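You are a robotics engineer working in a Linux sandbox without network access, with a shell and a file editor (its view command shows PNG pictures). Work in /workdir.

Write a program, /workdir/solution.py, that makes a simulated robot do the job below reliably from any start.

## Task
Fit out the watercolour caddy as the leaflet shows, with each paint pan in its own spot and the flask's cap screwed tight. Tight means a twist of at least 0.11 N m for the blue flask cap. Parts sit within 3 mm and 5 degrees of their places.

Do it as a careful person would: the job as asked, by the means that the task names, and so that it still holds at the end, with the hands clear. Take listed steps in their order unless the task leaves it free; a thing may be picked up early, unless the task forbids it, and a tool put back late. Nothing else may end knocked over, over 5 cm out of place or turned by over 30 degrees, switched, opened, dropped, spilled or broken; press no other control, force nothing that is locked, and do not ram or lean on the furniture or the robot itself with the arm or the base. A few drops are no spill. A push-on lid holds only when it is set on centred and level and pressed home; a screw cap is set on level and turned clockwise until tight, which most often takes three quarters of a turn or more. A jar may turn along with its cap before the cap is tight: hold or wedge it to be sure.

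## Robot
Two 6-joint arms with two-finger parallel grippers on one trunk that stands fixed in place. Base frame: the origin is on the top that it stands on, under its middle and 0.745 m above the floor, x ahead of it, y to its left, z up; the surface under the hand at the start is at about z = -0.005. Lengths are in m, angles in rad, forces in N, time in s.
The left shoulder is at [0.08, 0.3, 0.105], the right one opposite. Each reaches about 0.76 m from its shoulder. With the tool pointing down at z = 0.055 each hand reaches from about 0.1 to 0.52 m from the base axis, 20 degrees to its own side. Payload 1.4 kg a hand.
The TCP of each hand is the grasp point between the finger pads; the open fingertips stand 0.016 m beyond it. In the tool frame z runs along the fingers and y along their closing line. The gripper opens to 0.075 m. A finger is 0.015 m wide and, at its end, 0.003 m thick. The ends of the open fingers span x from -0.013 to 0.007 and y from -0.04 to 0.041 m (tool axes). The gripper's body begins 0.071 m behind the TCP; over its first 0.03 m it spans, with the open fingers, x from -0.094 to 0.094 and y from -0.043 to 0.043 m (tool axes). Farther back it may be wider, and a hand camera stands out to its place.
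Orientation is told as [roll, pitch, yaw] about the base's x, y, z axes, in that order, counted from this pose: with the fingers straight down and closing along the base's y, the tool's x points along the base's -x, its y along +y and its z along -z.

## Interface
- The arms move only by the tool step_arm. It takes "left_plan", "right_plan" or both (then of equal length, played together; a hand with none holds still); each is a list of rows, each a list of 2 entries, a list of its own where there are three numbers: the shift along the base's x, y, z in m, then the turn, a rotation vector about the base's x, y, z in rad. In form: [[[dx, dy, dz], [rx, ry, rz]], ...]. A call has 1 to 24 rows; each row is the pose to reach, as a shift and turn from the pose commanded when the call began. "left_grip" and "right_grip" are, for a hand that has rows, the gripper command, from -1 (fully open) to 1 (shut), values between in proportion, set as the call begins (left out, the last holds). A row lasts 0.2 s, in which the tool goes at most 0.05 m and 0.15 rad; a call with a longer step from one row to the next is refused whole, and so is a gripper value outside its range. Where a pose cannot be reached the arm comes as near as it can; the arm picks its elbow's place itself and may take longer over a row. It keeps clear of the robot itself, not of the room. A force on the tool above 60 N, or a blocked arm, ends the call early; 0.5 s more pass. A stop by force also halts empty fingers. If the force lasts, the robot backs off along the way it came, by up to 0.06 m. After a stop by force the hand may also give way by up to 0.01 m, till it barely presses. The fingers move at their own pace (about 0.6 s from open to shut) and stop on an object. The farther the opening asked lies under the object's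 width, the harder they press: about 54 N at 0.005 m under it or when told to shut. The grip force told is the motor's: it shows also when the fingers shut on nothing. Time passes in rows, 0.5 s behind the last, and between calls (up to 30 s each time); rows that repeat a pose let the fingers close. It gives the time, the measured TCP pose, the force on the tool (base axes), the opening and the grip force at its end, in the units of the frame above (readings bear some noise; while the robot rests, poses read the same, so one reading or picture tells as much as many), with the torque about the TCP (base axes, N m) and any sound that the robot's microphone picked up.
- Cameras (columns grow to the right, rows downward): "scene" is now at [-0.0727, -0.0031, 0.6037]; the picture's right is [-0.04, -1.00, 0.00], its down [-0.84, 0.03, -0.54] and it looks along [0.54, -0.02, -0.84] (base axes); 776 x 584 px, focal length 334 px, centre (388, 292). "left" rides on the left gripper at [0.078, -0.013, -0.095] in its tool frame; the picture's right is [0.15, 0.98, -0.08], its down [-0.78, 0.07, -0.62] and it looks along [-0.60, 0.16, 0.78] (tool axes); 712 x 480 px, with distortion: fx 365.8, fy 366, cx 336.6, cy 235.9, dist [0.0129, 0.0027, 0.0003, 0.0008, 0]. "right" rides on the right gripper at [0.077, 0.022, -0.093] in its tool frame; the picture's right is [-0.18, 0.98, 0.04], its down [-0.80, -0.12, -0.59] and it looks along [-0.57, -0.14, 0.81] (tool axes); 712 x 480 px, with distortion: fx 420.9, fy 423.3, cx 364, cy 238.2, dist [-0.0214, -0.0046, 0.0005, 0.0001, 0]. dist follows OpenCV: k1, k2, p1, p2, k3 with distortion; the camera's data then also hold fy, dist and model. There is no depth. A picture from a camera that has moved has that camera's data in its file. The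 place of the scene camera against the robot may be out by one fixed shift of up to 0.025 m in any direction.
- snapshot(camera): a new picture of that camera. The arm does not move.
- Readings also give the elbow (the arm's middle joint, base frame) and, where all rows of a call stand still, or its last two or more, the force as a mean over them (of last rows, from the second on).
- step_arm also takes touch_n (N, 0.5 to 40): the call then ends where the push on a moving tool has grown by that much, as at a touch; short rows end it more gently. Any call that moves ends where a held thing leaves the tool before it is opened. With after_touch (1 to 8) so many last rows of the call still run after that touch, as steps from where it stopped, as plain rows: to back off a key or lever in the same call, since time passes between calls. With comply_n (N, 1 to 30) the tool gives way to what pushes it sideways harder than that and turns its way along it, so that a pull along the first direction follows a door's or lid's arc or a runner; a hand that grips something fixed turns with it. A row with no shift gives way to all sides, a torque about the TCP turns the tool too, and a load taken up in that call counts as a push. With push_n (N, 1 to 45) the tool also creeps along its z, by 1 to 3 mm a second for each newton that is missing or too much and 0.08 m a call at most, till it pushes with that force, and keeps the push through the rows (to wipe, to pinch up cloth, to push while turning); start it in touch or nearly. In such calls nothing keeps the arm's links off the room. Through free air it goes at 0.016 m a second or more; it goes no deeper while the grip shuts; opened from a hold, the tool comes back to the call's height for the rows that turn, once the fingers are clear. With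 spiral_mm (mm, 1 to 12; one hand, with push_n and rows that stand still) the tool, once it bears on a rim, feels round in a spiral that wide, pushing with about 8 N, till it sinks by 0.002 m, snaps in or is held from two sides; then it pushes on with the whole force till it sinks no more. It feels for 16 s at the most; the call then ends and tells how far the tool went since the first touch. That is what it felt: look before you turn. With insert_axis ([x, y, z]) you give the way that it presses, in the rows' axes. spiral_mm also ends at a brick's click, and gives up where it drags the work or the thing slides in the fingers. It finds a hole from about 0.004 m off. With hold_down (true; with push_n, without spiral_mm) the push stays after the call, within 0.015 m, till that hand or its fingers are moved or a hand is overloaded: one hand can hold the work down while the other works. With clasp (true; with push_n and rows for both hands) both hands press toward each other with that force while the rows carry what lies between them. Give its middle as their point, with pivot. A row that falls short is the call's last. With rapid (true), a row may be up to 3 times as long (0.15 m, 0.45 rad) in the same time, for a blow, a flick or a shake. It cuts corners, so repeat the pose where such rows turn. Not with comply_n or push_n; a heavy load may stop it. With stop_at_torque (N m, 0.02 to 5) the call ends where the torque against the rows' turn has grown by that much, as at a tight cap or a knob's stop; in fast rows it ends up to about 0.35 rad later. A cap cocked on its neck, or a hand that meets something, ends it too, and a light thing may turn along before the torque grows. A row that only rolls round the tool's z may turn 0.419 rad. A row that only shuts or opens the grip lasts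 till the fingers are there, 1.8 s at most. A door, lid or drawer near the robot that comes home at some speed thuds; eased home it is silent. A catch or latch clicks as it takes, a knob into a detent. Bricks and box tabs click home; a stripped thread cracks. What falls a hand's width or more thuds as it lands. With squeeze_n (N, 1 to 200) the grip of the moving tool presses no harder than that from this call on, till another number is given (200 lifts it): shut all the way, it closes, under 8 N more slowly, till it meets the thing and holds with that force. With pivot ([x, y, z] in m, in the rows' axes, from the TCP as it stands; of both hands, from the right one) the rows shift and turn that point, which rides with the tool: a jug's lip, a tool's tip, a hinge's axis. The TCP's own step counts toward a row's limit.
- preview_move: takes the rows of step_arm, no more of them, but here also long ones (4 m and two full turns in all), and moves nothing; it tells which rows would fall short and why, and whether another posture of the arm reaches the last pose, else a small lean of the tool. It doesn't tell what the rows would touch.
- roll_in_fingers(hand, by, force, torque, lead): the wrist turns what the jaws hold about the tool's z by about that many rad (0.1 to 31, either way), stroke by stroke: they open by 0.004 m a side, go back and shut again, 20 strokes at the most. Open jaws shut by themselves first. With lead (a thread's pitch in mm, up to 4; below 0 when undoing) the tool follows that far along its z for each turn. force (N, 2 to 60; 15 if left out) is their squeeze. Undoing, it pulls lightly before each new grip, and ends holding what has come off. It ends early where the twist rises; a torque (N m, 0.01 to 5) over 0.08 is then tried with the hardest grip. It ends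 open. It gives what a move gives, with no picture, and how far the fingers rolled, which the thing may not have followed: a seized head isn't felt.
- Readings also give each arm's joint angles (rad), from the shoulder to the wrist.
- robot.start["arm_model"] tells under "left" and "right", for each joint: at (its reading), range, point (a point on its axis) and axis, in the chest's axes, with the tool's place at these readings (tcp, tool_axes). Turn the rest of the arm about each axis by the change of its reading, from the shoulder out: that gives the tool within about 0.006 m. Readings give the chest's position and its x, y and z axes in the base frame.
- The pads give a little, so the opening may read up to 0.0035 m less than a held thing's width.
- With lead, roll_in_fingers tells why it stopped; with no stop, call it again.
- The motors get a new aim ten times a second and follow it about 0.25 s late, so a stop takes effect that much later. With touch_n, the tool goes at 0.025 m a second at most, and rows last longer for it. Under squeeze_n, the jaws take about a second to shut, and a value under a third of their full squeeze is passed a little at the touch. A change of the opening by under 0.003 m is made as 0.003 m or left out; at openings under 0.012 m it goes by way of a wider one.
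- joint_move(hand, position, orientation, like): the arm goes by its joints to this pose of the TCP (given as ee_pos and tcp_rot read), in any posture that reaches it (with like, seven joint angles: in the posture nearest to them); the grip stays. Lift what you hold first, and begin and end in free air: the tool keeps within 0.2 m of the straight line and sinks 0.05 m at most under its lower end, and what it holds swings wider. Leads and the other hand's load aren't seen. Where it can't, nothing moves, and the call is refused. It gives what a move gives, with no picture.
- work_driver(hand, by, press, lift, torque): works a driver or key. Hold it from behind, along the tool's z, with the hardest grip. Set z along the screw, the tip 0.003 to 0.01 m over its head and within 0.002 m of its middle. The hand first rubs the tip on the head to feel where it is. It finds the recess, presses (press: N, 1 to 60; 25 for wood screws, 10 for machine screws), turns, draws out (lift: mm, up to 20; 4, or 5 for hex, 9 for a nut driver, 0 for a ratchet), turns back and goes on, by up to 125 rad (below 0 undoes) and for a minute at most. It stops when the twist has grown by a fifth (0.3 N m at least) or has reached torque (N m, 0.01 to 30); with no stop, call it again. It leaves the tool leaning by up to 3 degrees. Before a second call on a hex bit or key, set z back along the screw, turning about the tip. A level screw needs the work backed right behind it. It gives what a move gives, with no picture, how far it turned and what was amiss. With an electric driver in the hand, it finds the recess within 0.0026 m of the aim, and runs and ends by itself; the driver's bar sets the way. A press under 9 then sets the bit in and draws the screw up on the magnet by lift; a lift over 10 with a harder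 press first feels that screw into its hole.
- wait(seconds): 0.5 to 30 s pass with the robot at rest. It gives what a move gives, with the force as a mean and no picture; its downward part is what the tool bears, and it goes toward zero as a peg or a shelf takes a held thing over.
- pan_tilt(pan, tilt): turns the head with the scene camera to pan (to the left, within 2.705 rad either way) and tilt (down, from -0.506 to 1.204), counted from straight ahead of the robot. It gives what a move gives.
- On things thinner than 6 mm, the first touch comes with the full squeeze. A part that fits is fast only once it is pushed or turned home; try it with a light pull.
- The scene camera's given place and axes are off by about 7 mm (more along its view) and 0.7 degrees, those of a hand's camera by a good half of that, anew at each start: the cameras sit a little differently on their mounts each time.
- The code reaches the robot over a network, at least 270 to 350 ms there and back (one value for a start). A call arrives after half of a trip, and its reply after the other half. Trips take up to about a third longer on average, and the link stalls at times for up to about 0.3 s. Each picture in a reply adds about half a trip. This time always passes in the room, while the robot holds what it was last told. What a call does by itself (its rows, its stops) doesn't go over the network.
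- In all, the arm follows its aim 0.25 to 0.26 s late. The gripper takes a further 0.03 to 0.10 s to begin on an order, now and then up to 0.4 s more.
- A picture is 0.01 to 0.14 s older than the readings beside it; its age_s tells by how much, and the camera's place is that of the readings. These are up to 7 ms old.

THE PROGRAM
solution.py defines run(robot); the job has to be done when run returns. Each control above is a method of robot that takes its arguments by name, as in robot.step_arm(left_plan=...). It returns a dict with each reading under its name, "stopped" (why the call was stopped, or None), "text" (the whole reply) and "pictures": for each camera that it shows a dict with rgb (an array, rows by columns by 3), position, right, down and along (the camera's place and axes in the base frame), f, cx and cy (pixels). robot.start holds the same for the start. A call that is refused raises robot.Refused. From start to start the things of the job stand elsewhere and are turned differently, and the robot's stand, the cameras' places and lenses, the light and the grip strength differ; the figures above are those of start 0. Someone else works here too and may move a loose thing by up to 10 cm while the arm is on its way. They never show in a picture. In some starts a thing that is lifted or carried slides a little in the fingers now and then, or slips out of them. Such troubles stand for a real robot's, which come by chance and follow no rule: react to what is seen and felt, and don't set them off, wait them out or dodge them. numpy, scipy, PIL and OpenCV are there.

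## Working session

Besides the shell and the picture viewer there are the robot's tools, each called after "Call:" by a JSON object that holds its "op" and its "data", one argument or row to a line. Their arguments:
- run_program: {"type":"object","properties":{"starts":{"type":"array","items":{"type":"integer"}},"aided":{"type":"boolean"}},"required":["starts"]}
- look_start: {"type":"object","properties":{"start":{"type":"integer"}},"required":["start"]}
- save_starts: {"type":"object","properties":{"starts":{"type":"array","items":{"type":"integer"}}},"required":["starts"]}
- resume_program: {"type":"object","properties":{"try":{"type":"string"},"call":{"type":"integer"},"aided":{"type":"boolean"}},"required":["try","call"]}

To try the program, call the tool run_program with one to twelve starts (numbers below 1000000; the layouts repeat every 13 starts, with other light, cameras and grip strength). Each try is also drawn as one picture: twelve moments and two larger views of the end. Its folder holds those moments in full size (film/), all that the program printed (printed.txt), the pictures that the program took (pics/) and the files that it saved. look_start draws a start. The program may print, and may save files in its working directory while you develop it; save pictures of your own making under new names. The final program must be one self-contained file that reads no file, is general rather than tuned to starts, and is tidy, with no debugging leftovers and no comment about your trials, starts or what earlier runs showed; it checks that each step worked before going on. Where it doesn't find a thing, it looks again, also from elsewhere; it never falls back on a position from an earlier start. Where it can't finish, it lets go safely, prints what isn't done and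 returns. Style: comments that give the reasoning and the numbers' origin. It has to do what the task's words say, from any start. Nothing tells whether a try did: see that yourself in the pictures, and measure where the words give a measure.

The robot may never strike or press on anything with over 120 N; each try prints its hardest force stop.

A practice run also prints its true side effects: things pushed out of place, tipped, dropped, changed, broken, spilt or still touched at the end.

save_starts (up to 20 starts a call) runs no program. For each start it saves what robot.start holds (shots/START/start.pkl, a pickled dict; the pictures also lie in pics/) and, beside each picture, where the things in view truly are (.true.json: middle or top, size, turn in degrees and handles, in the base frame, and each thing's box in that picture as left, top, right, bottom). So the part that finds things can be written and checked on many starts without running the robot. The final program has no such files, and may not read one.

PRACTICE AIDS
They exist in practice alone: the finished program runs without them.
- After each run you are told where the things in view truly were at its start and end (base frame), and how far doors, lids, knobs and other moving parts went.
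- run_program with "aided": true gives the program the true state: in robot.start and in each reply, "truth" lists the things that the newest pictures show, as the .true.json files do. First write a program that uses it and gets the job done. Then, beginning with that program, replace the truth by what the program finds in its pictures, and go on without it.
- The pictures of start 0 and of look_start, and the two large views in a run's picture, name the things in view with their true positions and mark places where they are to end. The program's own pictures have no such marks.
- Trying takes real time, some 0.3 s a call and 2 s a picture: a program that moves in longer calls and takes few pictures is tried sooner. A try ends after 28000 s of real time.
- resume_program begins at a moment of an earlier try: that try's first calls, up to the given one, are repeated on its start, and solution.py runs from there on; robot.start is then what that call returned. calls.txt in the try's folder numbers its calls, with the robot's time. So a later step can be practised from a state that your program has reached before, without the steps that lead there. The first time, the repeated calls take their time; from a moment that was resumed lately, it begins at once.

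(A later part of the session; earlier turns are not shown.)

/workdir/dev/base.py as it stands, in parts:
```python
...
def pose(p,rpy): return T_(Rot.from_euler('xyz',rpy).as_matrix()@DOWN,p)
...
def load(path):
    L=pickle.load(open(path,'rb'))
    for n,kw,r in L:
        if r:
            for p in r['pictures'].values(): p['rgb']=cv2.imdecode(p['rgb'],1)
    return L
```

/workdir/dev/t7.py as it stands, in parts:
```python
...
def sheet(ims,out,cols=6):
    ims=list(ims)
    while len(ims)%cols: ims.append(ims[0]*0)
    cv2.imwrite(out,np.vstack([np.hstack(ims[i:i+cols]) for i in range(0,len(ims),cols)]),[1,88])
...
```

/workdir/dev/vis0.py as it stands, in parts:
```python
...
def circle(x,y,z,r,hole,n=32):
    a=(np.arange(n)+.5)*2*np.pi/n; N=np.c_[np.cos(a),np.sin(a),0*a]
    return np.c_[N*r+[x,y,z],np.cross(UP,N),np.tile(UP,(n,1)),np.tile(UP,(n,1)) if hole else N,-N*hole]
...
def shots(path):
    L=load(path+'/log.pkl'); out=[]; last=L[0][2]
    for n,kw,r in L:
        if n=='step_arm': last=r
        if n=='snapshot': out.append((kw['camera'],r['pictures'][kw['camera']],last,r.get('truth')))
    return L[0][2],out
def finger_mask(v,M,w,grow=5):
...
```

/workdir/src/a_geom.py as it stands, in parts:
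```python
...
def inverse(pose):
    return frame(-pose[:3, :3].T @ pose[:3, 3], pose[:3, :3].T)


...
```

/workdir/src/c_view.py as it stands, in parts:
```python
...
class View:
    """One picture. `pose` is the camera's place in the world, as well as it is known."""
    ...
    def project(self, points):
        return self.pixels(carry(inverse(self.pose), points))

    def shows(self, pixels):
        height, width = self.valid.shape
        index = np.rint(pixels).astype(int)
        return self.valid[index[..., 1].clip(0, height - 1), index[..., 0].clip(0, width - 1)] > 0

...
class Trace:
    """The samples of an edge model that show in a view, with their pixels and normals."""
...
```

```bash
cd /workdir && cat dev/t3.py dev/t4.py dev/t5.py dev/t6.py dev/t7.py dev/mont.py; cat dev/vis0.py | head -120
```

```text
from vis0 import *
from scipy.optimize import least_squares
import glob
p0=dict(xn=6.4,xf=-6.6,tt=2.9,xk=8,tk=7.3,zk=-13,xs=8,ts=21,xD=-50,t0=0,xi=13,ti=2,tD=2,tk2=7,zk2=-13,xs2=8,ts2=18,xk2=8)
names=list(p0)
def fing(p,w):
    p={k:v*1e-3 for k,v in zip(names,p)}; out=[]
    for sg in (1,-1):
        f=lambda x,t,z: np.array([x,sg*(w/2+t),z]); inn=np.array([0,-sg,0.]); X=np.array([1.,0,0]); Z=np.array([0,0,1.])
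        A=f(p['xn'],p['t0'],.016);B=f(p['xf'],p['t0'],.016);O=f(p['xn'],p['tt'],.016);u='' if sg>0 else '2';K=f(p['xk'+u],p['tk'+u],p['zk'+u]);S=f(p['xs'+u],p['ts'+u],-.04);D=f(p['xD'],p['tD'],-.035);I=f(p['xi'],p['ti'],-.04)
        l=lambda a,b,t:a+(b-a)*t
        out+=[seg(l(O,K,.08),l(O,K,.9),X,X,inn,n=6),seg(l(K,S,.08),l(K,S,.9),X,X,inn,n=8),seg(l(B,D,.05),D,inn,inn,-inn,n=10),seg(l(A,B,.2),l(A,B,.8),inn,inn,-Z,n=4),seg(l(A,I,.05),I,-inn,-inn,-inn,n=8),seg(l(A,O,.4),l(A,O,.6),X,X,-Z,n=2)]
    return np.vstack(out)
cams=[]
for i in range(20):
    s=pickle.load(open(f'shots/{i}/start.pkl','rb'))
    for h in ['left','right']:
        if i in (13,14,16,19) : continue
        cams.append([inv(campose(s['pictures'][h]))@rd(s,h),[(View(s['pictures'][h]),s[h+'_opening'])]])
for d in sorted(glob.glob('runs/005_*')):
    s,S=shots(d)
    for h in ['left','right']:
        cams.append([inv(campose(s['pictures'][h]))@rd(s,h),[(View(p),l[h+'_opening']) for c,p,l,t in S if c==h][::2]])
p=np.array(list(p0.values()),float)
Lp=np.diag(1/np.array([.003]*3+[.004]*3)**2)
X=np.zeros((len(cams),6))
def Tof(i,x): return twist(x)@cams[i][0]
for i,(M,vs) in enumerate(cams):
    best=[]
    E=[fing(p,w) for v,w in vs[:6]]; F=[v.field(2.0) for v,w in vs[:6]]
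    for dx in np.arange(-7,7.1,1):
      for dy in np.arange(-7,7.1,1):
        for dz in (-5,-2.5,0,2.5,5):
            x=np.r_[dx,dy,dz,0,0,0]*1e-3; sc=0
            for (v,w),e,f in list(zip(vs,E,F))[:1]:
                P,uv,t,n,pol,vis=lay(v,e,Tof(i,x)); u=uv[vis].round().astype(int); n=n[vis]
                sc+=(f[u[:,1],u[:,0]]*np.c_[n[:,0]**2-n[:,1]**2,2*n[:,0]*n[:,1]]).sum()
            best.append((sc,x))
    X[i]=max(best,key=lambda b:b[0])[1]
for reach in (8,8,6,6,4,4,3,3,3,3,2,2,2,2,2,2):
    N=len(p)+6*len(cams); Hs=np.zeros((N,N)); g=np.zeros(N); allr=[]
    for i,(M,vs) in enumerate(cams):
        sl=np.r_[np.arange(len(p)),len(p)+6*i+np.arange(6)]
        for v,w in vs:
            E=fing(p,w); P,uv,t,n,pol,vis=lay(v,E,Tof(i,X[i])); off,st=measure(v,uv[vis],t[vis],n[vis],pol[vis],reach)
            cols=[]
            for k in range(len(p)+6):
                q=p.copy(); x=X[i].copy()
                if k<len(p): q[k]+=.01; e=.01
                else: x[k-len(p)]+=1e-5; e=1e-5
                cols.append(((v.project(app(Tof(i,x),(fing(q,w) if k<len(p) else E)[:,:3]))-uv)*n).sum(1)[vis]/e)
            Jm=np.array(cols).T; wt=st**2/(st**2+.1**2)/(1+(off/(.3*reach))**2)/len(vs)**.5
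            Hs[np.ix_(sl,sl)]+=(Jm.T*wt)@Jm; g[sl]+=(Jm.T*wt)@off; allr+=list(off[st>.1])
        b=sl[-6:]; Hs[np.ix_(b,b)]+=Lp; g[b]-=Lp@X[i]
    Hs[:len(p),:len(p)]+=np.eye(len(p))*.01
    d=np.linalg.solve(Hs,g); p+=d[:len(p)]; X+=d[len(p):].reshape(-1,6)
    print(reach,np.median(np.abs(allr)),dict(zip(names,p.round(2).tolist())))
print((X*1e3).std(0),(X*1e3).mean(0)); print((X[-12:]*1e3).round(1))
from mont import mont
mont([draw(cams[i][1][-1][0],[(fing(p,cams[i][1][-1][1]),Tof(i,X[i]),(0,255,255))],1) for i in (0,1,2,-2,-4,-6)],'v/a.jpg',3,0.9)
pickle.dump((names,p,X),open('dev/fing.pkl','wb'))
from vis0 import *
import glob
from mont import mont
G0=dict(W=105,a0=51.8,a1=92.7,ay0=-36,ay1=128.5,b0=-5,b1=35.8,by0=-36,by1=128.5,d0=-67,d1=-26,dy0=46.5,dy1=126,e0=-59,e1=-32.4,ey0=-25.4,ey1=17.5,f0=50,f1=84,fy0=-113.4,fy1=-77.5,cx=-17.7,cy=-95.6,cr=22.8)
def caddy(p):
    g={k:v*1e-3 for k,v in zip(G0,p)}
    return np.vstack([rect(-g['W'],g['W'],-.14,.14,0,0,ns=(30,40))]+[rect(g[k+'0'],g[k+'1'],g[k+'y0'],g[k+'y1'],0,1,ns=ns) for k,ns in zip('abdef',[(8,30),(8,30),(8,16),(6,8),(7,7)])]+[circle(g['cx'],g['cy'],0,g['cr']*1,1)])
if __name__=='__main__':
  _,_,X=pickle.load(open('dev/fing.pkl','rb')); X=X[-12:]
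  out={}
  for ri,d in enumerate(sorted(glob.glob('runs/005_*'))):
    s,S=shots(d); M=twist(X[2*ri])@inv(campose(s['pictures']['left']))@rd(s,'left')
    cad=[t for t in s['truth'] if 'caddy' in t['name']][0]; sc=cad['size'][0]/.28
    Tc=T_(rv([0,0,np.radians(cad['yaw']+90)]),np.r_[cad['centre'][:2],cad['foot_top_z'][0]+.02*sc])
    p=np.array(list(G0.values()),float); obs=[]
    def E_(p):
        E=caddy(p); E[:,:3]*=sc; return E
    E=E_(p)
    for c,pic,last,tr in S[-30:]:
        v=View(pic); finger_mask(v,M,last['left_opening'])
        T0=M@inv(rd(last,'left'))@Tc
        fs=[fit(v,E,T,reaches=(10,8,5,3,2)) for T in coarse(v,E,T0)]; T,q,_=max(fs,key=lambda f:f[1]); obs.append([v,T,q,last,T0])
    print(d,sc,np.round([o[2] for o in obs],2))
    obs=[o for o in obs if o[2]>0.3]
    for it in range(5):
        E=E_(p); dE=[(E_(p+np.eye(len(p))[k])[:,:3]-E[:,:3]) for k in range(len(p))]; A=np.eye(len(p))*.01; b=np.zeros(len(p)); rs=[]
        for o in obs:
            v=o[0]; o[1],o[2],Hs,D=fit(v,E,o[1],reaches=(3,) if it<2 else (2,),full=True); T=o[1]; idx=D['idx'];n=D['n']
            P=app(T,E[idx,:3]); nf=n*v.f; gP=np.c_[nf/P[:,2:],-(nf*P[:,:2]).sum(1)/P[:,2]**2]@T[:3,:3]
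            Jm=np.c_[gP,np.cross(E[idx,:3],gP)]; Jg=np.array([(gP*e[idx]).sum(1) for e in dE]).T; w=D['w']
            K=np.linalg.solve((Jm.T*w)@Jm,(Jm.T*w)); Jg=Jg-Jm@(K@Jg); A+=(Jg.T*w)@Jg; b+=(Jg.T*w)@D['res']; rs+=list(D['res'][D['w0']>.5])
        p+=np.linalg.solve(A,b)
    print(np.median(np.abs(rs)),' '.join(f'{k}={x:.2f}' for k,x in zip(G0,p)))
    out[d]=dict(sc=sc,Tc=Tc,M=M,p=p,obs=[(o[1],o[2],{k:x for k,x in o[3].items() if k!='truth'},fit(o[0],E_(p),o[1],reaches=(2,))[2]) for o in obs],start={k:x for k,x in s.items() if k!='pictures'})
    if ri==4: mont([draw(o[0],[(E_(p),o[4],(0,0,255)),(E_(p),o[1],(0,255,255))]) for o in obs[::5]],'v/a.jpg',3,0.9)
  pickle.dump(out,open('dev/cad.pkl','wb'))
from vis0 import *
from scipy.optimize import least_squares
D=pickle.load(open('dev/cad.pkl','rb'))
for d,o in D.items():
    k=Kin(o['start'],'left'); M=o['M']; obs=o['obs']
    Q=[k.ik(rd(l,'left'),np.array(l['left_joint angles'])[J])[0] for T,q,l,H in obs]
    mv=[np.sign(Q[i]-Q[i-1]) if i else np.zeros(6) for i in range(len(Q))]
    def tau(q):
        T,Jc,P=k.fk(q,True); A=Jc[3:].T
        pts=[(1,(P[1]+P[2])/2,1.2),(2,(P[2]+P[3])/2,0.9),(3,P[4],.4),(4,P[5],.35),(5,app(T,np.array([-.035,0,-.085])),.6)]
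        return np.array([sum(m*A[j]@np.cross(p-P[j],[0,0,-9.81]) for i,p,m in pts if i>=j) for j in range(6)])
    TQ=[tau(q) for q in Q]
    def res(x,use,raw=False):
        Tc=o['Tc']@twist([x[0],x[1],x[2],0,0,x[3]]); s=1+x[4]; R=[]
        for (T,qq,l,H),q,m,t in zip(obs,Q,mv,TQ):
            dq=x[5:11]+use[0]*x[11:17]*t*.1+use[1]*x[17:23]*m*.1+use[2]*x[29:35]*np.sin(q)+use[2]*x[35:41]*np.cos(q)
            T=T.copy(); T[:3,3]*=s; A=Tc@inv(T)@M@twist(x[23:29]*.1); B=k.fk(q+dq)
            R.append(np.r_[A[:3,3]-B[:3,3],vr(A[:3,:3]@B[:3,:3].T)])
        R=np.array(R)
        if raw: return R
        return np.r_[(R/([.0005]*3+[.002]*3)).ravel(),x[:4]/[.0005,.0005,.01,.006],x[4]/.002,x[5:23]/.1,x[23:26]/.01,x[26:29]/.04,x[29:]/.03]
    print(d,'raw',(res(np.zeros(41),(0,0,0),True)*1e3).mean(0).round(1),(res(np.zeros(41),(0,0,0),True)*1e3).std(0).round(1))
    for use in [(0,0,0),(1,0,0),(1,1,0),(1,1,1)]:
        r=least_squares(res,np.zeros(41),args=(use,),loss='soft_l1'); x=r.x*1e3
        print('  ',use,(res(r.x,use,True)*1e3).std(0).round(2),'cad',x[:5].round(1),'off',x[5:11].round(0),'flex',(x[11:17]*.1).round(1),'bl',(x[17:23]*.1).round(1),'mount',(x[23:29]*.1).round(1))
    print('       ',x[29:].round(1))
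from vis0 import *
import glob,json,collections
sz=collections.defaultdict(dict); lay_={}
def add(tr,key):
    for t in tr: lay_.setdefault(key,{})[t['name']+(str(t['centre'][1]>0) if 'rack' in t['name'] else '')]=t
for i in range(20):
    for n in ['scene','left','right']: add(json.load(open(f'shots/{i}/pics/000_{n}.true.json'))['things'],i%13)
for d in glob.glob('runs/00[45]_*'):
    for n,k,r in load(d+'/log.pkl'):
        if r and r.get('truth'): add(r['truth'],int(d.split('start')[1])%13)
for k,D in sorted(lay_.items()):
    c=D['walnut watercolour caddy']; s=c['size'][0]/.28; Tc=T_(rv([0,0,np.radians(c['yaw']+90)]),c['centre'])
    for n,t in D.items(): sz[n if 'paint' not in n else 'pan'][k]=np.array(t['size'])/s
    print(k,len(D),' '.join(f"{n.split()[-1]}:{(app(inv(Tc),np.array(t['centre']))[:2]*1e3).round().astype(int).tolist()}/{t['yaw']-c['yaw']:.0f}" for n,t in D.items() if 'paint' not in n and 'caddy' not in n))
for n,v in sz.items(): print(n,len(v),np.mean(list(v.values()),0)*1e3)
pickle.dump(lay_,open('dev/truth.pkl','wb'))
import sys,glob,pickle; sys.path.insert(0,'/workdir/dev')
import vis0; from mont import mont
for f in 'a_geom','b_edges','c_view': exec(open(f'/workdir/src/{f}.py').read())
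def fixn(f):
    return f
def rack(g): return np.vstack([block((40,160),g['h'])]+[rim((0,(i-2.5)*g['pitch'],g['h']),(g['cx'],g['cy']),step=3.3) for i in range(6)])
def pan(g): return np.vstack([block((32,g['w']),g['h'],step=2.7),rim((0,0,g['ph']),(g['px'],g['py']),step=2.7)])
def eraser(g): return block((g['w'],40),g['h'],step=2.7)
def dish(g): return np.vstack([block((g['w'],76),g['h'],step=2.7)]+[ring((0,y*g['y'],g['h']),g['r'],'hollow') for y in(-1,1)])
def cup(g): return np.vstack([ring((0,0,g['h']),22,'top'),ring((0,0,g['h']),g['ri'],'hollow'),ring((0,0,0),g['rf'],'foot'),mantle([(3,g['rm']),(35,g['rm'])])])
def cap(g): return np.vstack([ring((0,0,g['h']),g['r'],'top'),ring((0,0,0),g['rf'],'foot'),mantle([(2,g['rm']),(12,g['rm'])])])
def flask(g):
    R=2.5;w=17; E=[ring((0,0,g['hn']),g['rn'],'top',16),mantle([(56,g['rn2']),(62,g['rn2'])])]
    for k,(sx,sy) in enumerate([(1,1),(-1,1),(-1,-1),(1,-1)]):
        E.append(mantle([(4,R),(50,R)],np.array([sx,sy,0])*(w-R),k*np.pi/2,np.pi/2))
        for z,first in ((g['h']-R,0),(g['z0']+R,-np.pi/2)):
            m=mantle([(-13,R),(13,R)],NOWHERE,first,np.pi/2)
            E.append(moved(m,upright(NOWHERE,k*np.pi/2)@frame((w-R,0,z),turn(X*np.pi/2))))
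    return np.vstack(E)
K=dict(rack=(rack,dict(h=16,pitch=26,cx=33.2,cy=22.2),'rack',90,180,2),pan=(pan,dict(w=21,h=15,ph=16,px=29.4,py=18.4),'paint',90,180,10),eraser=(eraser,dict(w=26,h=18),'eraser',90,180,8),
  dish=(dish,dict(w=40,h=18,y=18,r=15),'dish',90,180,5),cup=(cup,dict(h=38,ri=19,rf=22,rm=22),'cup',0,1,5),flask=(flask,dict(h=54,z0=0,hn=64,rn=6,rn2=6),'flask',0,90,8),cap=(cap,dict(h=16,r=12,rf=12,rm=12),'flask',0,1,5))
def draw(v,items,k=1):
    im=cv2.resize(v.image[:,:,::-1].astype(np.uint8),None,fx=k,fy=k,interpolation=cv2.INTER_CUBIC).copy()
    for E,T,col in items:
        for p in Trace(v,E,T).pixels: cv2.circle(im,tuple(((p+.5)*k*16-8).astype(int)),20,col,-1,cv2.LINE_AA,4)
    return im
def crop(v,E,T,size=300,col=(0,255,255)):
    px=v.project(carry(T,E[:,:3])); c=(px.min(0)+px.max(0))/2; k=size/((px.max(0)-px.min(0)).max()*1.3)
    A=np.array([[k,0,size/2-k*c[0]],[0,k,size/2-k*c[1]]]); im=cv2.warpAffine(v.image[:,:,::-1].astype(np.uint8),A,(size,size),flags=cv2.INTER_CUBIC)
    for p in Trace(v,E,T).pixels: cv2.circle(im,tuple(((A@np.r_[p,1])*16).astype(int)),18,col,-1,cv2.LINE_AA,4)
    return im[::-1,::-1]
def sheet(ims,out,cols=6):
    ims=list(ims)
    while len(ims)%cols: ims.append(ims[0]*0)
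    cv2.imwrite(out,np.vstack([np.hstack(ims[i:i+cols]) for i in range(0,len(ims),cols)]),[1,88])
if __name__=='__main__':
  TR=pickle.load(open('dev/truth.pkl','rb')); _,_,XM=pickle.load(open('dev/fing.pkl','rb')); XM=XM[-12:]
  views=[]
  for ri,d in enumerate(sorted(glob.glob('runs/005_*'))):
    s,S=vis0.shots(d); tr=TR[int(d.split('start')[1])%13]; c=tr['walnut watercolour caddy']
    M=twist(XM[2*ri+1])@inverse(vis0.campose(s['pictures']['right']))@vis0.rd(s,'right')
    for cam,pic,last,_ in S:
        if cam!='right': continue
        v=View(pic); o=vis0.View(pic); vis0.finger_mask(o,M,.075); v.valid=o.mask; v.pose=vis0.rd(last,'right')@inverse(M)
        views.append((v,tr,c['size'][0]/.28,c['foot_top_z'][0]))
  ims=[]
  for name in sys.argv[1:]:
    fn,g,key,_,sym,dy=K[name]; obs=[]; E0=fn(g); top=E0[np.abs(E0[:,2]-g['h'])<1.1]
    if name=='flask': top=block((32,32),54); top=top[top[:,2]==54]
    for v,tr,sc,z0 in views:
        u=sc*MM
        for n,t in tr.items():
            if key not in n or t['centre'][1]>0.02: continue
            ce=np.array(t['centre'])
            if name!='cap' and not v.shows(v.project(ce)): continue
            pl=Plan(v,ce+([-.06,0,0] if name=='cap' else 0),.12 if name in('rack','cap') else .06,z0+g['h']*u,.001)
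            wt=1.0
            if name=='cap': wt=cv2.blur(((pl.image[...,2]>pl.image[...,0]*1.3)).astype(np.float32),(15,15))
            for sco,x,y,yaw in pl.match(scaled(top,u),np.radians(np.arange(0,sym,dy)) if name not in('rack',) else np.radians(t['yaw']+90+np.arange(-8,9,2)),4,.015,wt):
                if name=='cap' or np.hypot(x-ce[0],y-ce[1])<.025:
                    f=Fit(v,scaled(E0,u),upright((x,y,z0),yaw),trust(10,3))
                    if f.seen>.75 and f.quality>.35 and sco>.2: obs.append([v,f.pose,u,f])
                    break
    keys=list(g); p=np.array([g[k] for k in keys],float)
    for it in range(8):
        E=fn(dict(zip(keys,p))); dE=[(fn(dict(zip(keys,p+np.eye(len(p))[k]*1e-4)))[:,:3]-E[:,:3])*1e4 for k in range(len(p))]; A=np.eye(len(p))*1.; b=np.zeros(len(p)); rs=[]
        for o in obs:
            v,T,u,_=o; f=Fit(v,scaled(E,u),T,trust(10,3),reaches=(4,3) if it<4 else (2,)); o[1]=T=f.pose; o[3]=f; t=f.trace
            C=inverse(v.pose)@T; P=carry(C,t.points); nf=t.normal*v.focal; gP=np.c_[nf/P[:,2:],-(nf*P[:,:2]).sum(1)/P[:,2]**2]@C[:3,:3]
            Jm=np.c_[gP,np.cross(t.points,gP)]; Jg=np.array([(gP*e[t.index]*u).sum(1) for e in dE]).T; w=f.clear/(1+(f.miss/(1.2 if it<4 else .6))**2)
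            Kk=np.linalg.solve((Jm.T*w)@Jm+trust(5,3),(Jm.T*w)); Jr=Jg-Jm@(Kk@Jg); A+=(Jg.T*w)@Jr; b+=(Jg.T*w)@f.miss; rs+=list(f.miss[f.clear>.5])
        p+=np.linalg.solve(A,b)
    print(name,len(obs),'res %.2f'%np.median(np.abs(rs)),'q',np.percentile([o[3].quality for o in obs],[0,25,50]).round(2),' '.join(f'{k}={x:.2f}' for k,x in zip(keys,p)))
    E=fn(dict(zip(keys,p))); ims+=[crop(o[0],scaled(E,o[2]),o[1]) for o in (obs*6)[::max(1,len(obs)//6)][:6]]
  sheet(ims,'v/a.jpg')
import sys,cv2,numpy as np,glob
def mont(files,out,cols=3,fx=0.9,flip=True):
    ims=[]
    for f in files:
        im=cv2.imread(f) if isinstance(f,str) else f
        if flip and not (isinstance(f,str) and 'scene' in f): im=im[::-1,::-1]
        im=cv2.resize(im,(int(712*fx),int(480*fx)),interpolation=cv2.INTER_AREA if fx<1 else cv2.INTER_CUBIC)
        if isinstance(f,str): cv2.putText(im,f.split('/')[-1][:-4],(5,20),0,0.6,(0,255,255),2)
        ims.append(im)
    while len(ims)%cols: ims.append(ims[0]*0)
    cv2.imwrite(out,np.vstack([np.hstack(ims[i:i+cols]) for i in range(0,len(ims),cols)]),[1,90])
if __name__=='__main__':
    fs=sorted(glob.glob(sys.argv[1]+'/pics/*.png'))
    mont(eval('fs['+sys.argv[2]+']'),'v/a.jpg',int(sys.argv[3]) if len(sys.argv)>3 else 3,float(sys.argv[4]) if len(sys.argv)>4 else 0.9)
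import sys; sys.path.insert(0,'/workdir/dev')
from base import *
def app(T,P): return P@T[:3,:3].T+T[:3,3]
def twist(x): return T_(rv(x[3:]),x[:3])
def untwist(T): return np.r_[T[:3,3],vr(T[:3,:3])]
class View:
    def __init__(s,pic):
        s.rgb=np.asarray(pic['rgb']); s.img=cv2.GaussianBlur(s.rgb.astype(np.float32),(0,0),0.6)
        s.f=np.array([pic['f'],pic.get('fy',pic['f'])]); s.c=np.array([pic['cx'],pic['cy']]); s.dist=np.array(pic.get('dist',np.zeros(5)),float)
        s.T=campose(pic); s.h,s.w=s.rgb.shape[:2]; s.mask=np.ones((s.h,s.w),np.uint8); s.mask[:4]=0;s.mask[-4:]=0;s.mask[:,:4]=0;s.mask[:,-4:]=0
    def project(s,P):
        z=np.maximum(P[...,2],1e-3); x=np.clip(P[...,0]/z,-2,2); y=np.clip(P[...,1]/z,-2,2); k1,k2,p1,p2,k3=s.dist
        r2=np.minimum(x*x+y*y,2.0); g=1+r2*(k1+r2*(k2+r2*k3))
        return np.stack([x*g+2*p1*x*y+p2*(r2+2*x*x),y*g+p1*(r2+2*y*y)+2*p2*x*y],-1)*s.f+s.c
    def rays(s,uv):
        K=np.array([[s.f[0],0,s.c[0]],[0,s.f[1],s.c[1]],[0,0,1]])
        xy=cv2.undistortPoints(np.asarray(uv,float).reshape(-1,1,2),K,s.dist).reshape(-1,2); return np.c_[xy,np.ones(len(xy))]
    def ok(s,uv):
        u=np.clip(np.rint(uv[...,0]),0,s.w-1).astype(int); v=np.clip(np.rint(uv[...,1]),0,s.h-1).astype(int); return s.mask[v,u]>0
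    def field(s,sig):
        L=np.log(cv2.GaussianBlur(s.img,(0,0),0.8)+25); gx=cv2.Sobel(L,-1,1,0)/8; gy=cv2.Sobel(L,-1,0,1)/8
        a=(gx*gx).sum(2);b=(gy*gy).sum(2);c=(gx*gy).sum(2); n=a+b+0.03**2
        F=np.dstack([(a-b)/n,2*c/n])*s.mask[...,None]
        return cv2.GaussianBlur(F,(0,0),sig)
# edges: rows of [P(3), D(3), n1(3), n2(3), side(3)] ; side = direction to the darker side, or 0
def seg(a,b,n1,n2,dark=(0,0,0),step=0.004,n=None):
    a=np.array(a,float);b=np.array(b,float);L=np.linalg.norm(b-a); n=n or max(1,int(round(L/step)))
    t=(np.arange(n)+.5)/n
    return np.c_[a+t[:,None]*(b-a),np.tile(np.r_[(b-a)/L,n1,n2,dark],(n,1))]
UP=np.array([0,0,1.])
def rect(x0,x1,y0,y1,z,hole,step=0.004,ns=None):
    C=[(x0,y0),(x1,y0),(x1,y1),(x0,y1)]; N=np.array([(0,-1,0),(1,0,0),(0,1,0),(-1,0,0)],float)
    return np.vstack([seg((*C[i],z),(*C[(i+1)%4],z),UP,UP if hole else N[i],-N[i]*hole,step,ns and ns[i%2]) for i in range(4)])
def circle(x,y,z,r,hole,n=32):
    a=(np.arange(n)+.5)*2*np.pi/n; N=np.c_[np.cos(a),np.sin(a),0*a]
    return np.c_[N*r+[x,y,z],np.cross(UP,N),np.tile(UP,(n,1)),np.tile(UP,(n,1)) if hole else N,-N*hole]
def lay(v,E,T):
    P=app(T,E[:,:3]); R=T[:3,:3]; uv=v.project(P); t=v.project(P+1e-4*E[:,3:6]@R.T)-uv
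    t/=np.linalg.norm(t,axis=1)[:,None]+1e-12; n=np.c_[-t[:,1],t[:,0]]
    dk=E[:,12:15]@R.T; pol=np.abs(dk).sum(1)>0
    flip=((v.project(P+1e-4*dk)-uv)*n).sum(1)<0; n[flip&pol]*=-1
    vis=(((E[:,6:9]@R.T)*P).sum(1)<0)|(((E[:,9:12]@R.T)*P).sum(1)<0)
    return P,uv,t,n,pol,vis&v.ok(uv)&(P[:,2]>0.02)
def measure(v,uv,t,n,pol,reach):
    m=int(np.ceil(reach))+2; d=np.arange(-m,m+1); k=np.array([-3,-1.5,0,1.5,3])
    G=(uv[:,None,None]+k[None,:,None,None]*t[:,None,None]+d[None,None,:,None]*n[:,None,None]).astype(np.float32).reshape(-1,len(d),2)
    pr=cv2.remap(v.img,G,None,cv2.INTER_LINEAR,borderMode=cv2.BORDER_REPLICATE).reshape(len(uv),len(k),len(d),3).mean(1)
    g=(pr[:,2:]-pr[:,:-2])/(pr.mean((1,2))[:,None,None]+25); d=d[1:-1]
    r=np.where(pol[:,None],-g.mean(2),np.sqrt((g*g).mean(2)))
    pk=(r[:,1:-1]>=r[:,:-2])&(r[:,1:-1]>r[:,2:])&(r[:,1:-1]>0)
    sc=pk*np.sqrt(np.maximum(r[:,1:-1],0))*np.exp(-0.5*(d[1:-1]/reach*1.3)**2)
    i=sc.argmax(1)+1; j=np.arange(len(uv)); a,b,c=r[j,i-1],r[j,i],r[j,i+1]
    off=d[i]+0.5*(a-c)/np.minimum(a-2*b+c,-1e-9)
    st=np.where(sc.max(1)>0,b,0); return np.where(st>0,off,0),st
def fit(v,E,T,prior=None,reaches=(8,5,3,2,2),full=False):
    T0=T.copy(); L0=np.diag(1/np.array([.02]*3+[.1]*3)**2) if prior is None else prior
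    for reach in reaches:
        P,uv,t,n,pol,vis=lay(v,E,T); idx=np.where(vis)[0]
        if len(idx)<6: return T,0,np.zeros((6,6))
        P,uv,t,n,pol=P[idx],uv[idx],t[idx],n[idx],pol[idx]
        off,st=measure(v,uv,t,n,pol,reach); tgt=uv+off[:,None]*n; w0=st**2/(st**2+0.04**2)
        for it in range(3):
            P=app(T,E[idx,:3]); res=((tgt-v.project(P))*n).sum(1)
            nf=n*v.f; gP=np.c_[nf/P[:,2:],-(nf*P[:,:2]).sum(1)/P[:,2]**2]@T[:3,:3]
            Jm=np.c_[gP,np.cross(E[idx,:3],gP)]
            w=w0/(1+(res/(0.3*reach))**2)
            Hs=(Jm.T*w)@Jm; x=np.linalg.solve(Hs+L0,(Jm.T*w)@res-L0@untwist(inv(T0)@T)); T=T@twist(x)
    q=(w0*(np.abs(res)<1.0)).mean()
    if full: return T,q,Hs,dict(idx=idx,tgt=tgt,n=n,w=w,res=res,w0=w0)
    return T,q,Hs
def coarse(v,E,T,ang=0.14,top=3):
    P,uv,t,n,pol,vis=lay(v,E,T); F=v.field(3.0)
    inn=(np.abs(uv-v.c)<[v.w*.65,v.h*.65]).all(1)&(P[:,2]>.02); k=np.where(inn)[0]; k=k[::max(1,len(k)//250)]
    a=np.arange(-ang,ang+1e-6,0.011); out=[]
    for rz in np.arange(-0.1,0.101,0.025):
        th=2*(np.arctan2(n[k,1],n[k,0])+rz); dn=np.c_[np.cos(th),np.sin(th)]
        W=np.array([(x,y,0) for x in a for y in a]); Rs=Rot.from_rotvec(W).as_matrix()@rv([0,0,rz])
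        U=v.project(np.einsum('kij,nj->kni',Rs,P[k])).astype(np.float32)
        sc=(cv2.remap(F,U,None,cv2.INTER_NEAREST)*dn).sum((1,2)); i=sc.argmax(); out.append((sc[i],T_(Rs[i],0)@T))
    out.sort(key=lambda o:-o[0]); return [o[1] for o in out[:top]]
def draw(v,items,k=1):
    im=cv2.resize(v.rgb[:,:,::-1],None,fx=k,fy=k,interpolation=cv2.INTER_CUBIC).copy()
    for E,T,col in items:
        P,uv,t,n,pol,vis=lay(v,E,T)
        for p in uv[vis]: cv2.circle(im,tuple(((p+.5)*k*16-8).astype(int)),16,col,-1,cv2.LINE_AA,4)
    return im
def shots(path):
    L=load(path+'/log.pkl'); out=[]; last=L[0][2]
    for n,kw,r in L:
        if n=='step_arm': last=r
        if n=='snapshot': out.append((kw['camera'],r['pictures'][kw['camera']],last,r.get('truth')))
    return L[0][2],out
def finger_mask(v,M,w,grow=5):
    m=np.zeros((v.h,v.w),np.uint8)
    for sg in (1,-1):
        lo=[(7,0,16),(7,3,16),(-6.5,0,16),(-6.5,3,16)]; kn=[(7,1,-11),(7,7.6,-11),(-29.5,1,-11),(-29.5,7.6,-11)]
        hi=[(7,2,-45),(7,22,-45),(-58,2,-45),(-58,22,-45),(7,2,-71),(7,24,-71),(-70,2,-71)]
        for S in (lo+kn,kn+hi):
            P=np.array(S)*1e-3; P[:,1]=sg*(P[:,1]+w/2)
            cv2.fillConvexPoly(m,cv2.convexHull(v.project(app(M,P)).round().astype(np.int32)),1)
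    P=np.array([(x,y,z) for x in(-.09,.022) for y in (-.065,.065) for z in(-.056,-.08)])
    cv2.fillConvexPoly(m,cv2.convexHull(v.project(app(M,P)).round().astype(np.int32)),1)
    v.mask[cv2.dilate(m,np.ones((2*grow+1,)*2,np.uint8))>0]=0
```

View /workdir/start0/pics/000_scene.png

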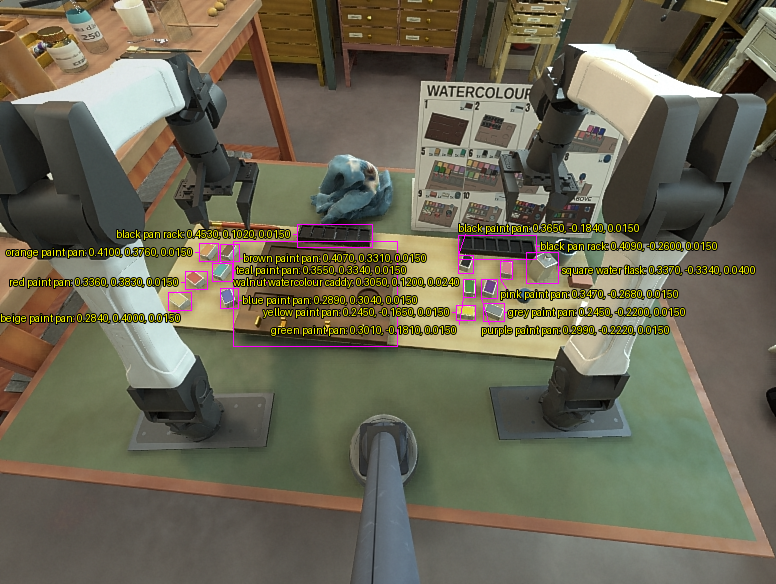

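```bash
cd /workdir && ls runs/003_start3/pics runs/005_start13/pics | head -120; python3 - <<'E'
import pickle
T=pickle.load(open('dev/truth.pkl','rb'))
for n,t in T[0].items(): print(n,t)
E
```

```text
runs/003_start3/pics:
000_left.json
000_left.png
000_right.json
000_right.png
000_scene.json
000_scene.png
002_right.json
002_right.png
004_right.json
004_right.png
007_right.json
007_right.png
009_right.json
009_right.png
011_right.json
011_right.png
014_right.json
014_right.png
016_right.json
016_right.png
018_left.json
018_left.png
021_left.json
021_left.png
023_left.json
023_left.png
024_scene.json
024_scene.png

runs/005_start13/pics:
000_left.json
000_left.png
000_right.json
000_right.png
000_scene.json
000_scene.png
005_scene.json
005_scene.png
007_right.json
007_right.png
009_right.json
009_right.png
012_right.json
012_right.png
014_right.json
014_right.png
016_right.json
016_right.png
019_right.json
019_right.png
022_right.json
022_right.png
024_right.json
024_right.png
028_left.json
028_left.png
030_left.json
030_left.png
033_left.json
033_left.png
035_left.json
035_left.png
038_left.json
038_left.png
040_left.json
040_left.png
042_left.json
042_left.png
045_left.json
045_left.png
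047_left.json
047_left.png
049_left.json
049_left.png
052_left.json
052_left.png
054_left.json
054_left.png
056_left.json
056_left.png
059_left.json
059_left.png
061_left.json
061_left.png
063_left.json
063_left.png
066_left.json
066_left.png
068_left.json
068_left.png
070_left.json
070_left.png
073_left.json
073_left.png
075_left.json
075_left.png
077_left.json
077_left.png
080_left.json
080_left.png
082_left.json
082_left.png
084_left.json
084_left.png
087_left.json
087_left.png
089_left.json
089_left.png
091_left.json
091_left.png
094_left.json
094_left.png
096_left.json
096_left.png
098_left.json
098_left.png
101_left.json
101_left.png
103_left.json
walnut watercolour caddy {'name': 'walnut watercolour caddy', 'centre': [0.305, 0.12, 0.024], 'size': [0.289, 0.217, 0.035], 'yaw': -97.0, 'tilt': 0, 'foot_top_z': [0.007, 0.042]}
black pan rackTrue {'name': 'black pan rack', 'centre': [0.453, 0.102, 0.015], 'size': [0.165, 0.041, 0.016], 'yaw': 83.0, 'tilt': 0, 'foot_top_z': [0.007, 0.023]}
black pan rackFalse {'name': 'black pan rack', 'centre': [0.409, -0.26, 0.015], 'size': [0.165, 0.041, 0.016], 'yaw': 83.0, 'tilt': 0, 'foot_top_z': [0.007, 0.023]}
yellow paint pan {'name': 'yellow paint pan', 'centre': [0.245, -0.165, 0.015], 'size': [0.022, 0.033, 0.016], 'yaw': -11.0, 'tilt': 0, 'foot_top_z': [0.007, 0.023]}
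orange paint pan {'name': 'orange paint pan', 'centre': [0.41, 0.376, 0.015], 'size': [0.022, 0.033, 0.016], 'yaw': 71.0, 'tilt': 0, 'foot_top_z': [0.007, 0.023]}
red paint pan {'name': 'red paint pan', 'centre': [0.336, 0.383, 0.015], 'size': [0.022, 0.033, 0.016], 'yaw': 143.0, 'tilt': 0, 'foot_top_z': [0.007, 0.023]}
pink paint pan {'name': 'pink paint pan', 'centre': [0.347, -0.268, 0.015], 'size': [0.022, 0.033, 0.016], 'yaw': -104.0, 'tilt': 0, 'foot_top_z': [0.007, 0.023]}
purple paint pan {'name': 'purple paint pan', 'centre': [0.299, -0.222, 0.015], 'size': [0.022, 0.033, 0.016], 'yaw': 65.0, 'tilt': 0, 'foot_top_z': [0.007, 0.023]}
blue paint pan {'name': 'blue paint pan', 'centre': [0.289, 0.304, 0.015], 'size': [0.022, 0.033, 0.016], 'yaw': -61.0, 'tilt': 0, 'foot_top_z': [0.007, 0.023]}
teal paint pan {'name': 'teal paint pan', 'centre': [0.355, 0.334, 0.015], 'size': [0.022, 0.033, 0.016], 'yaw': 69.0, 'tilt': 0, 'foot_top_z': [0.007, 0.023]}
green paint pan {'name': 'green paint pan', 'centre': [0.301, -0.181, 0.015], 'size': [0.022, 0.033, 0.016], 'yaw': -101.0, 'tilt': 0, 'foot_top_z': [0.007, 0.023]}
beige paint pan {'name': 'beige paint pan', 'centre': [0.284, 0.4, 0.015], 'size': [0.022, 0.033, 0.016], 'yaw': -34.0, 'tilt': 0, 'foot_top_z': [0.007, 0.023]}
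brown paint pan {'name': 'brown paint pan', 'centre': [0.407, 0.331, 0.015], 'size': [0.022, 0.033, 0.016], 'yaw': -109.0, 'tilt': 0, 'foot_top_z': [0.007, 0.023]}
grey paint pan {'name': 'grey paint pan', 'centre': [0.245, -0.22, 0.015], 'size': [0.022, 0.033, 0.016], 'yaw': -29.0, 'tilt': 0, 'foot_top_z': [0.007, 0.023]}
black paint pan {'name': 'black paint pan', 'centre': [0.365, -0.184, 0.015], 'size': [0.022, 0.033, 0.016], 'yaw': 65.0, 'tilt': 0, 'foot_top_z': [0.007, 0.023]}
square water flask {'name': 'square water flask', 'centre': [0.337, -0.334, 0.04], 'size': [0.035, 0.035, 0.066], 'yaw': -154.0, 'tilt': 0, 'foot_top_z': [0.007, 0.073]}
```

```bash
cd /workdir && python3 dev/mont.py runs/003_start3 3:13 3 0.9
```

```text
(no output)
```

View /workdir/v/a.jpg

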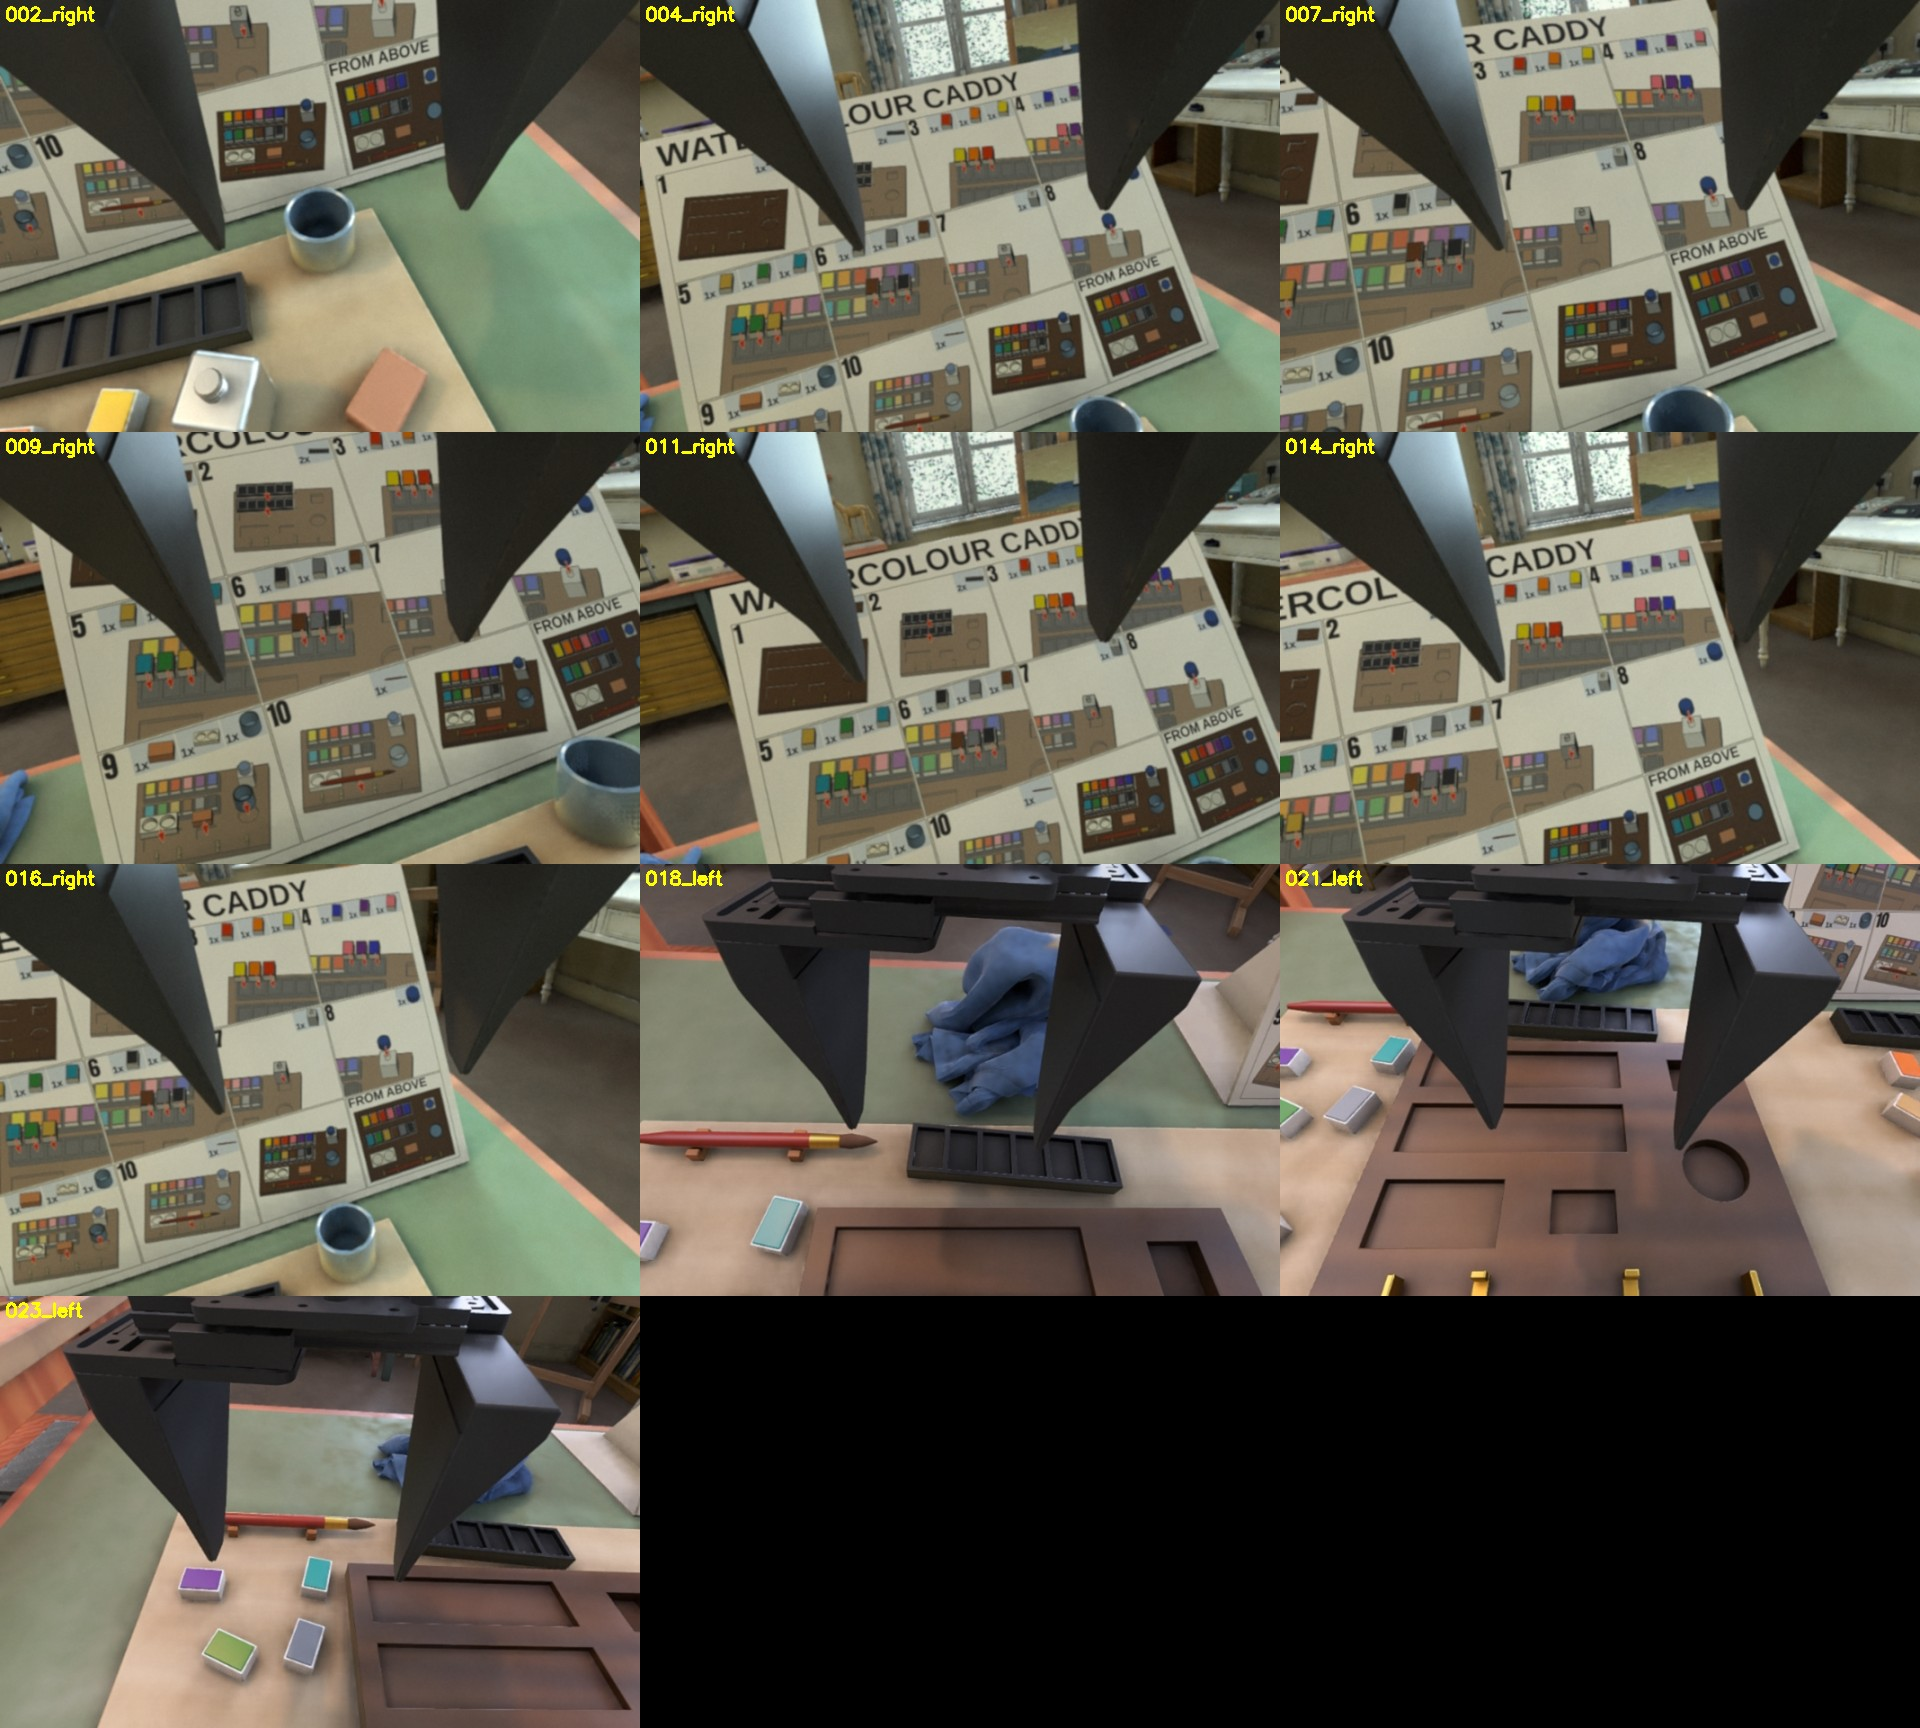

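```bash
mkdir -p /workdir/dev && cd /workdir && cat > dev/t8.py <<'E'
from t7 import *
D=pickle.load(open('dev/cad.pkl','rb'))
def cadviews():
    out=[]
    for d,o in D.items():
        s,S=vis0.shots(d); j=0
        for c,pic,last,tr in S[-30:]:
            if j<len(o['obs']) and o['obs'][j][2]['time_s']==last['time_s']:
                v=View(pic); ov=vis0.View(pic); vis0.finger_mask(ov,o['M'],last['left_opening']); v.valid=ov.mask
                T=o['obs'][j][0].copy(); T[:3,3]/=o['sc']; v.pose=inverse(T); j+=1
                if o['obs'][j-1][1]>.6: out.append(v)
        pass
    return out
def cropat(v,c,r,E=None,size=450):
    px=v.project(np.array(c)); k=size/(2*r*v.focal[0]/np.linalg.norm(v.pose[:3,3]-c))
    A=np.array([[k,0,size/2-k*px[0]],[0,k,size/2-k*px[1]]]); im=cv2.warpAffine(v.image[:,:,::-1].astype(np.uint8),A,(size,size),flags=cv2.INTER_CUBIC)
    if E is not None:
      for p in Trace(v,E,np.eye(4)).pixels: cv2.circle(im,tuple(((A@np.r_[p,1])*16).astype(int)),16,(0,255,0),-1,cv2.LINE_AA,4)
    return im[::-1,::-1]
if __name__=='__main__':
    V=cadviews(); print(len(V))
    ims=[]
    for y in (.1,.053,-.028,-.093):
        c=np.array([-.09,y,.005]); vs=[v for v in V if v.shows(v.project(c+np.array([[0,0,0],[.012,.012,0],[-.012,-.012,0],[.012,-.012,0],[-.012,.012,0]]))).all()]
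        vs.sort(key=lambda v:np.linalg.norm(v.pose[:3,3]-c)); vs=vs[:16]; vs.sort(key=lambda v:np.arctan2(*(v.pose[:2,3]-c[:2])[::-1]))
        ims+=[cropat(v,c,.022) for v in vs[::5][:4]]; print([(v.pose[:3,3]-c).round(2) for v in vs[::5][:4]])
    sheet(ims,'v/a.jpg',4)
E
cd /workdir && python3 dev/t8.py
```

```text
180
[array([-0.03, -0.08,  0.18]), array([ 0.05, -0.18,  0.19]), array([0.08, 0.04, 0.21])]
[array([-0.03, -0.04,  0.18]), array([0.05, 0.03, 0.19]), array([-0.  ,  0.07,  0.19]), array([-0.02,  0.08,  0.17])]
[array([ 0.05, -0.02,  0.16]), array([0.05, 0.04, 0.15]), array([0.03, 0.05, 0.17]), array([0.  , 0.11, 0.16])]
[array([0.06, 0.04, 0.2 ]), array([0.06, 0.11, 0.19]), array([0.02, 0.1 , 0.17]), array([-0.03,  0.08,  0.18])]
```

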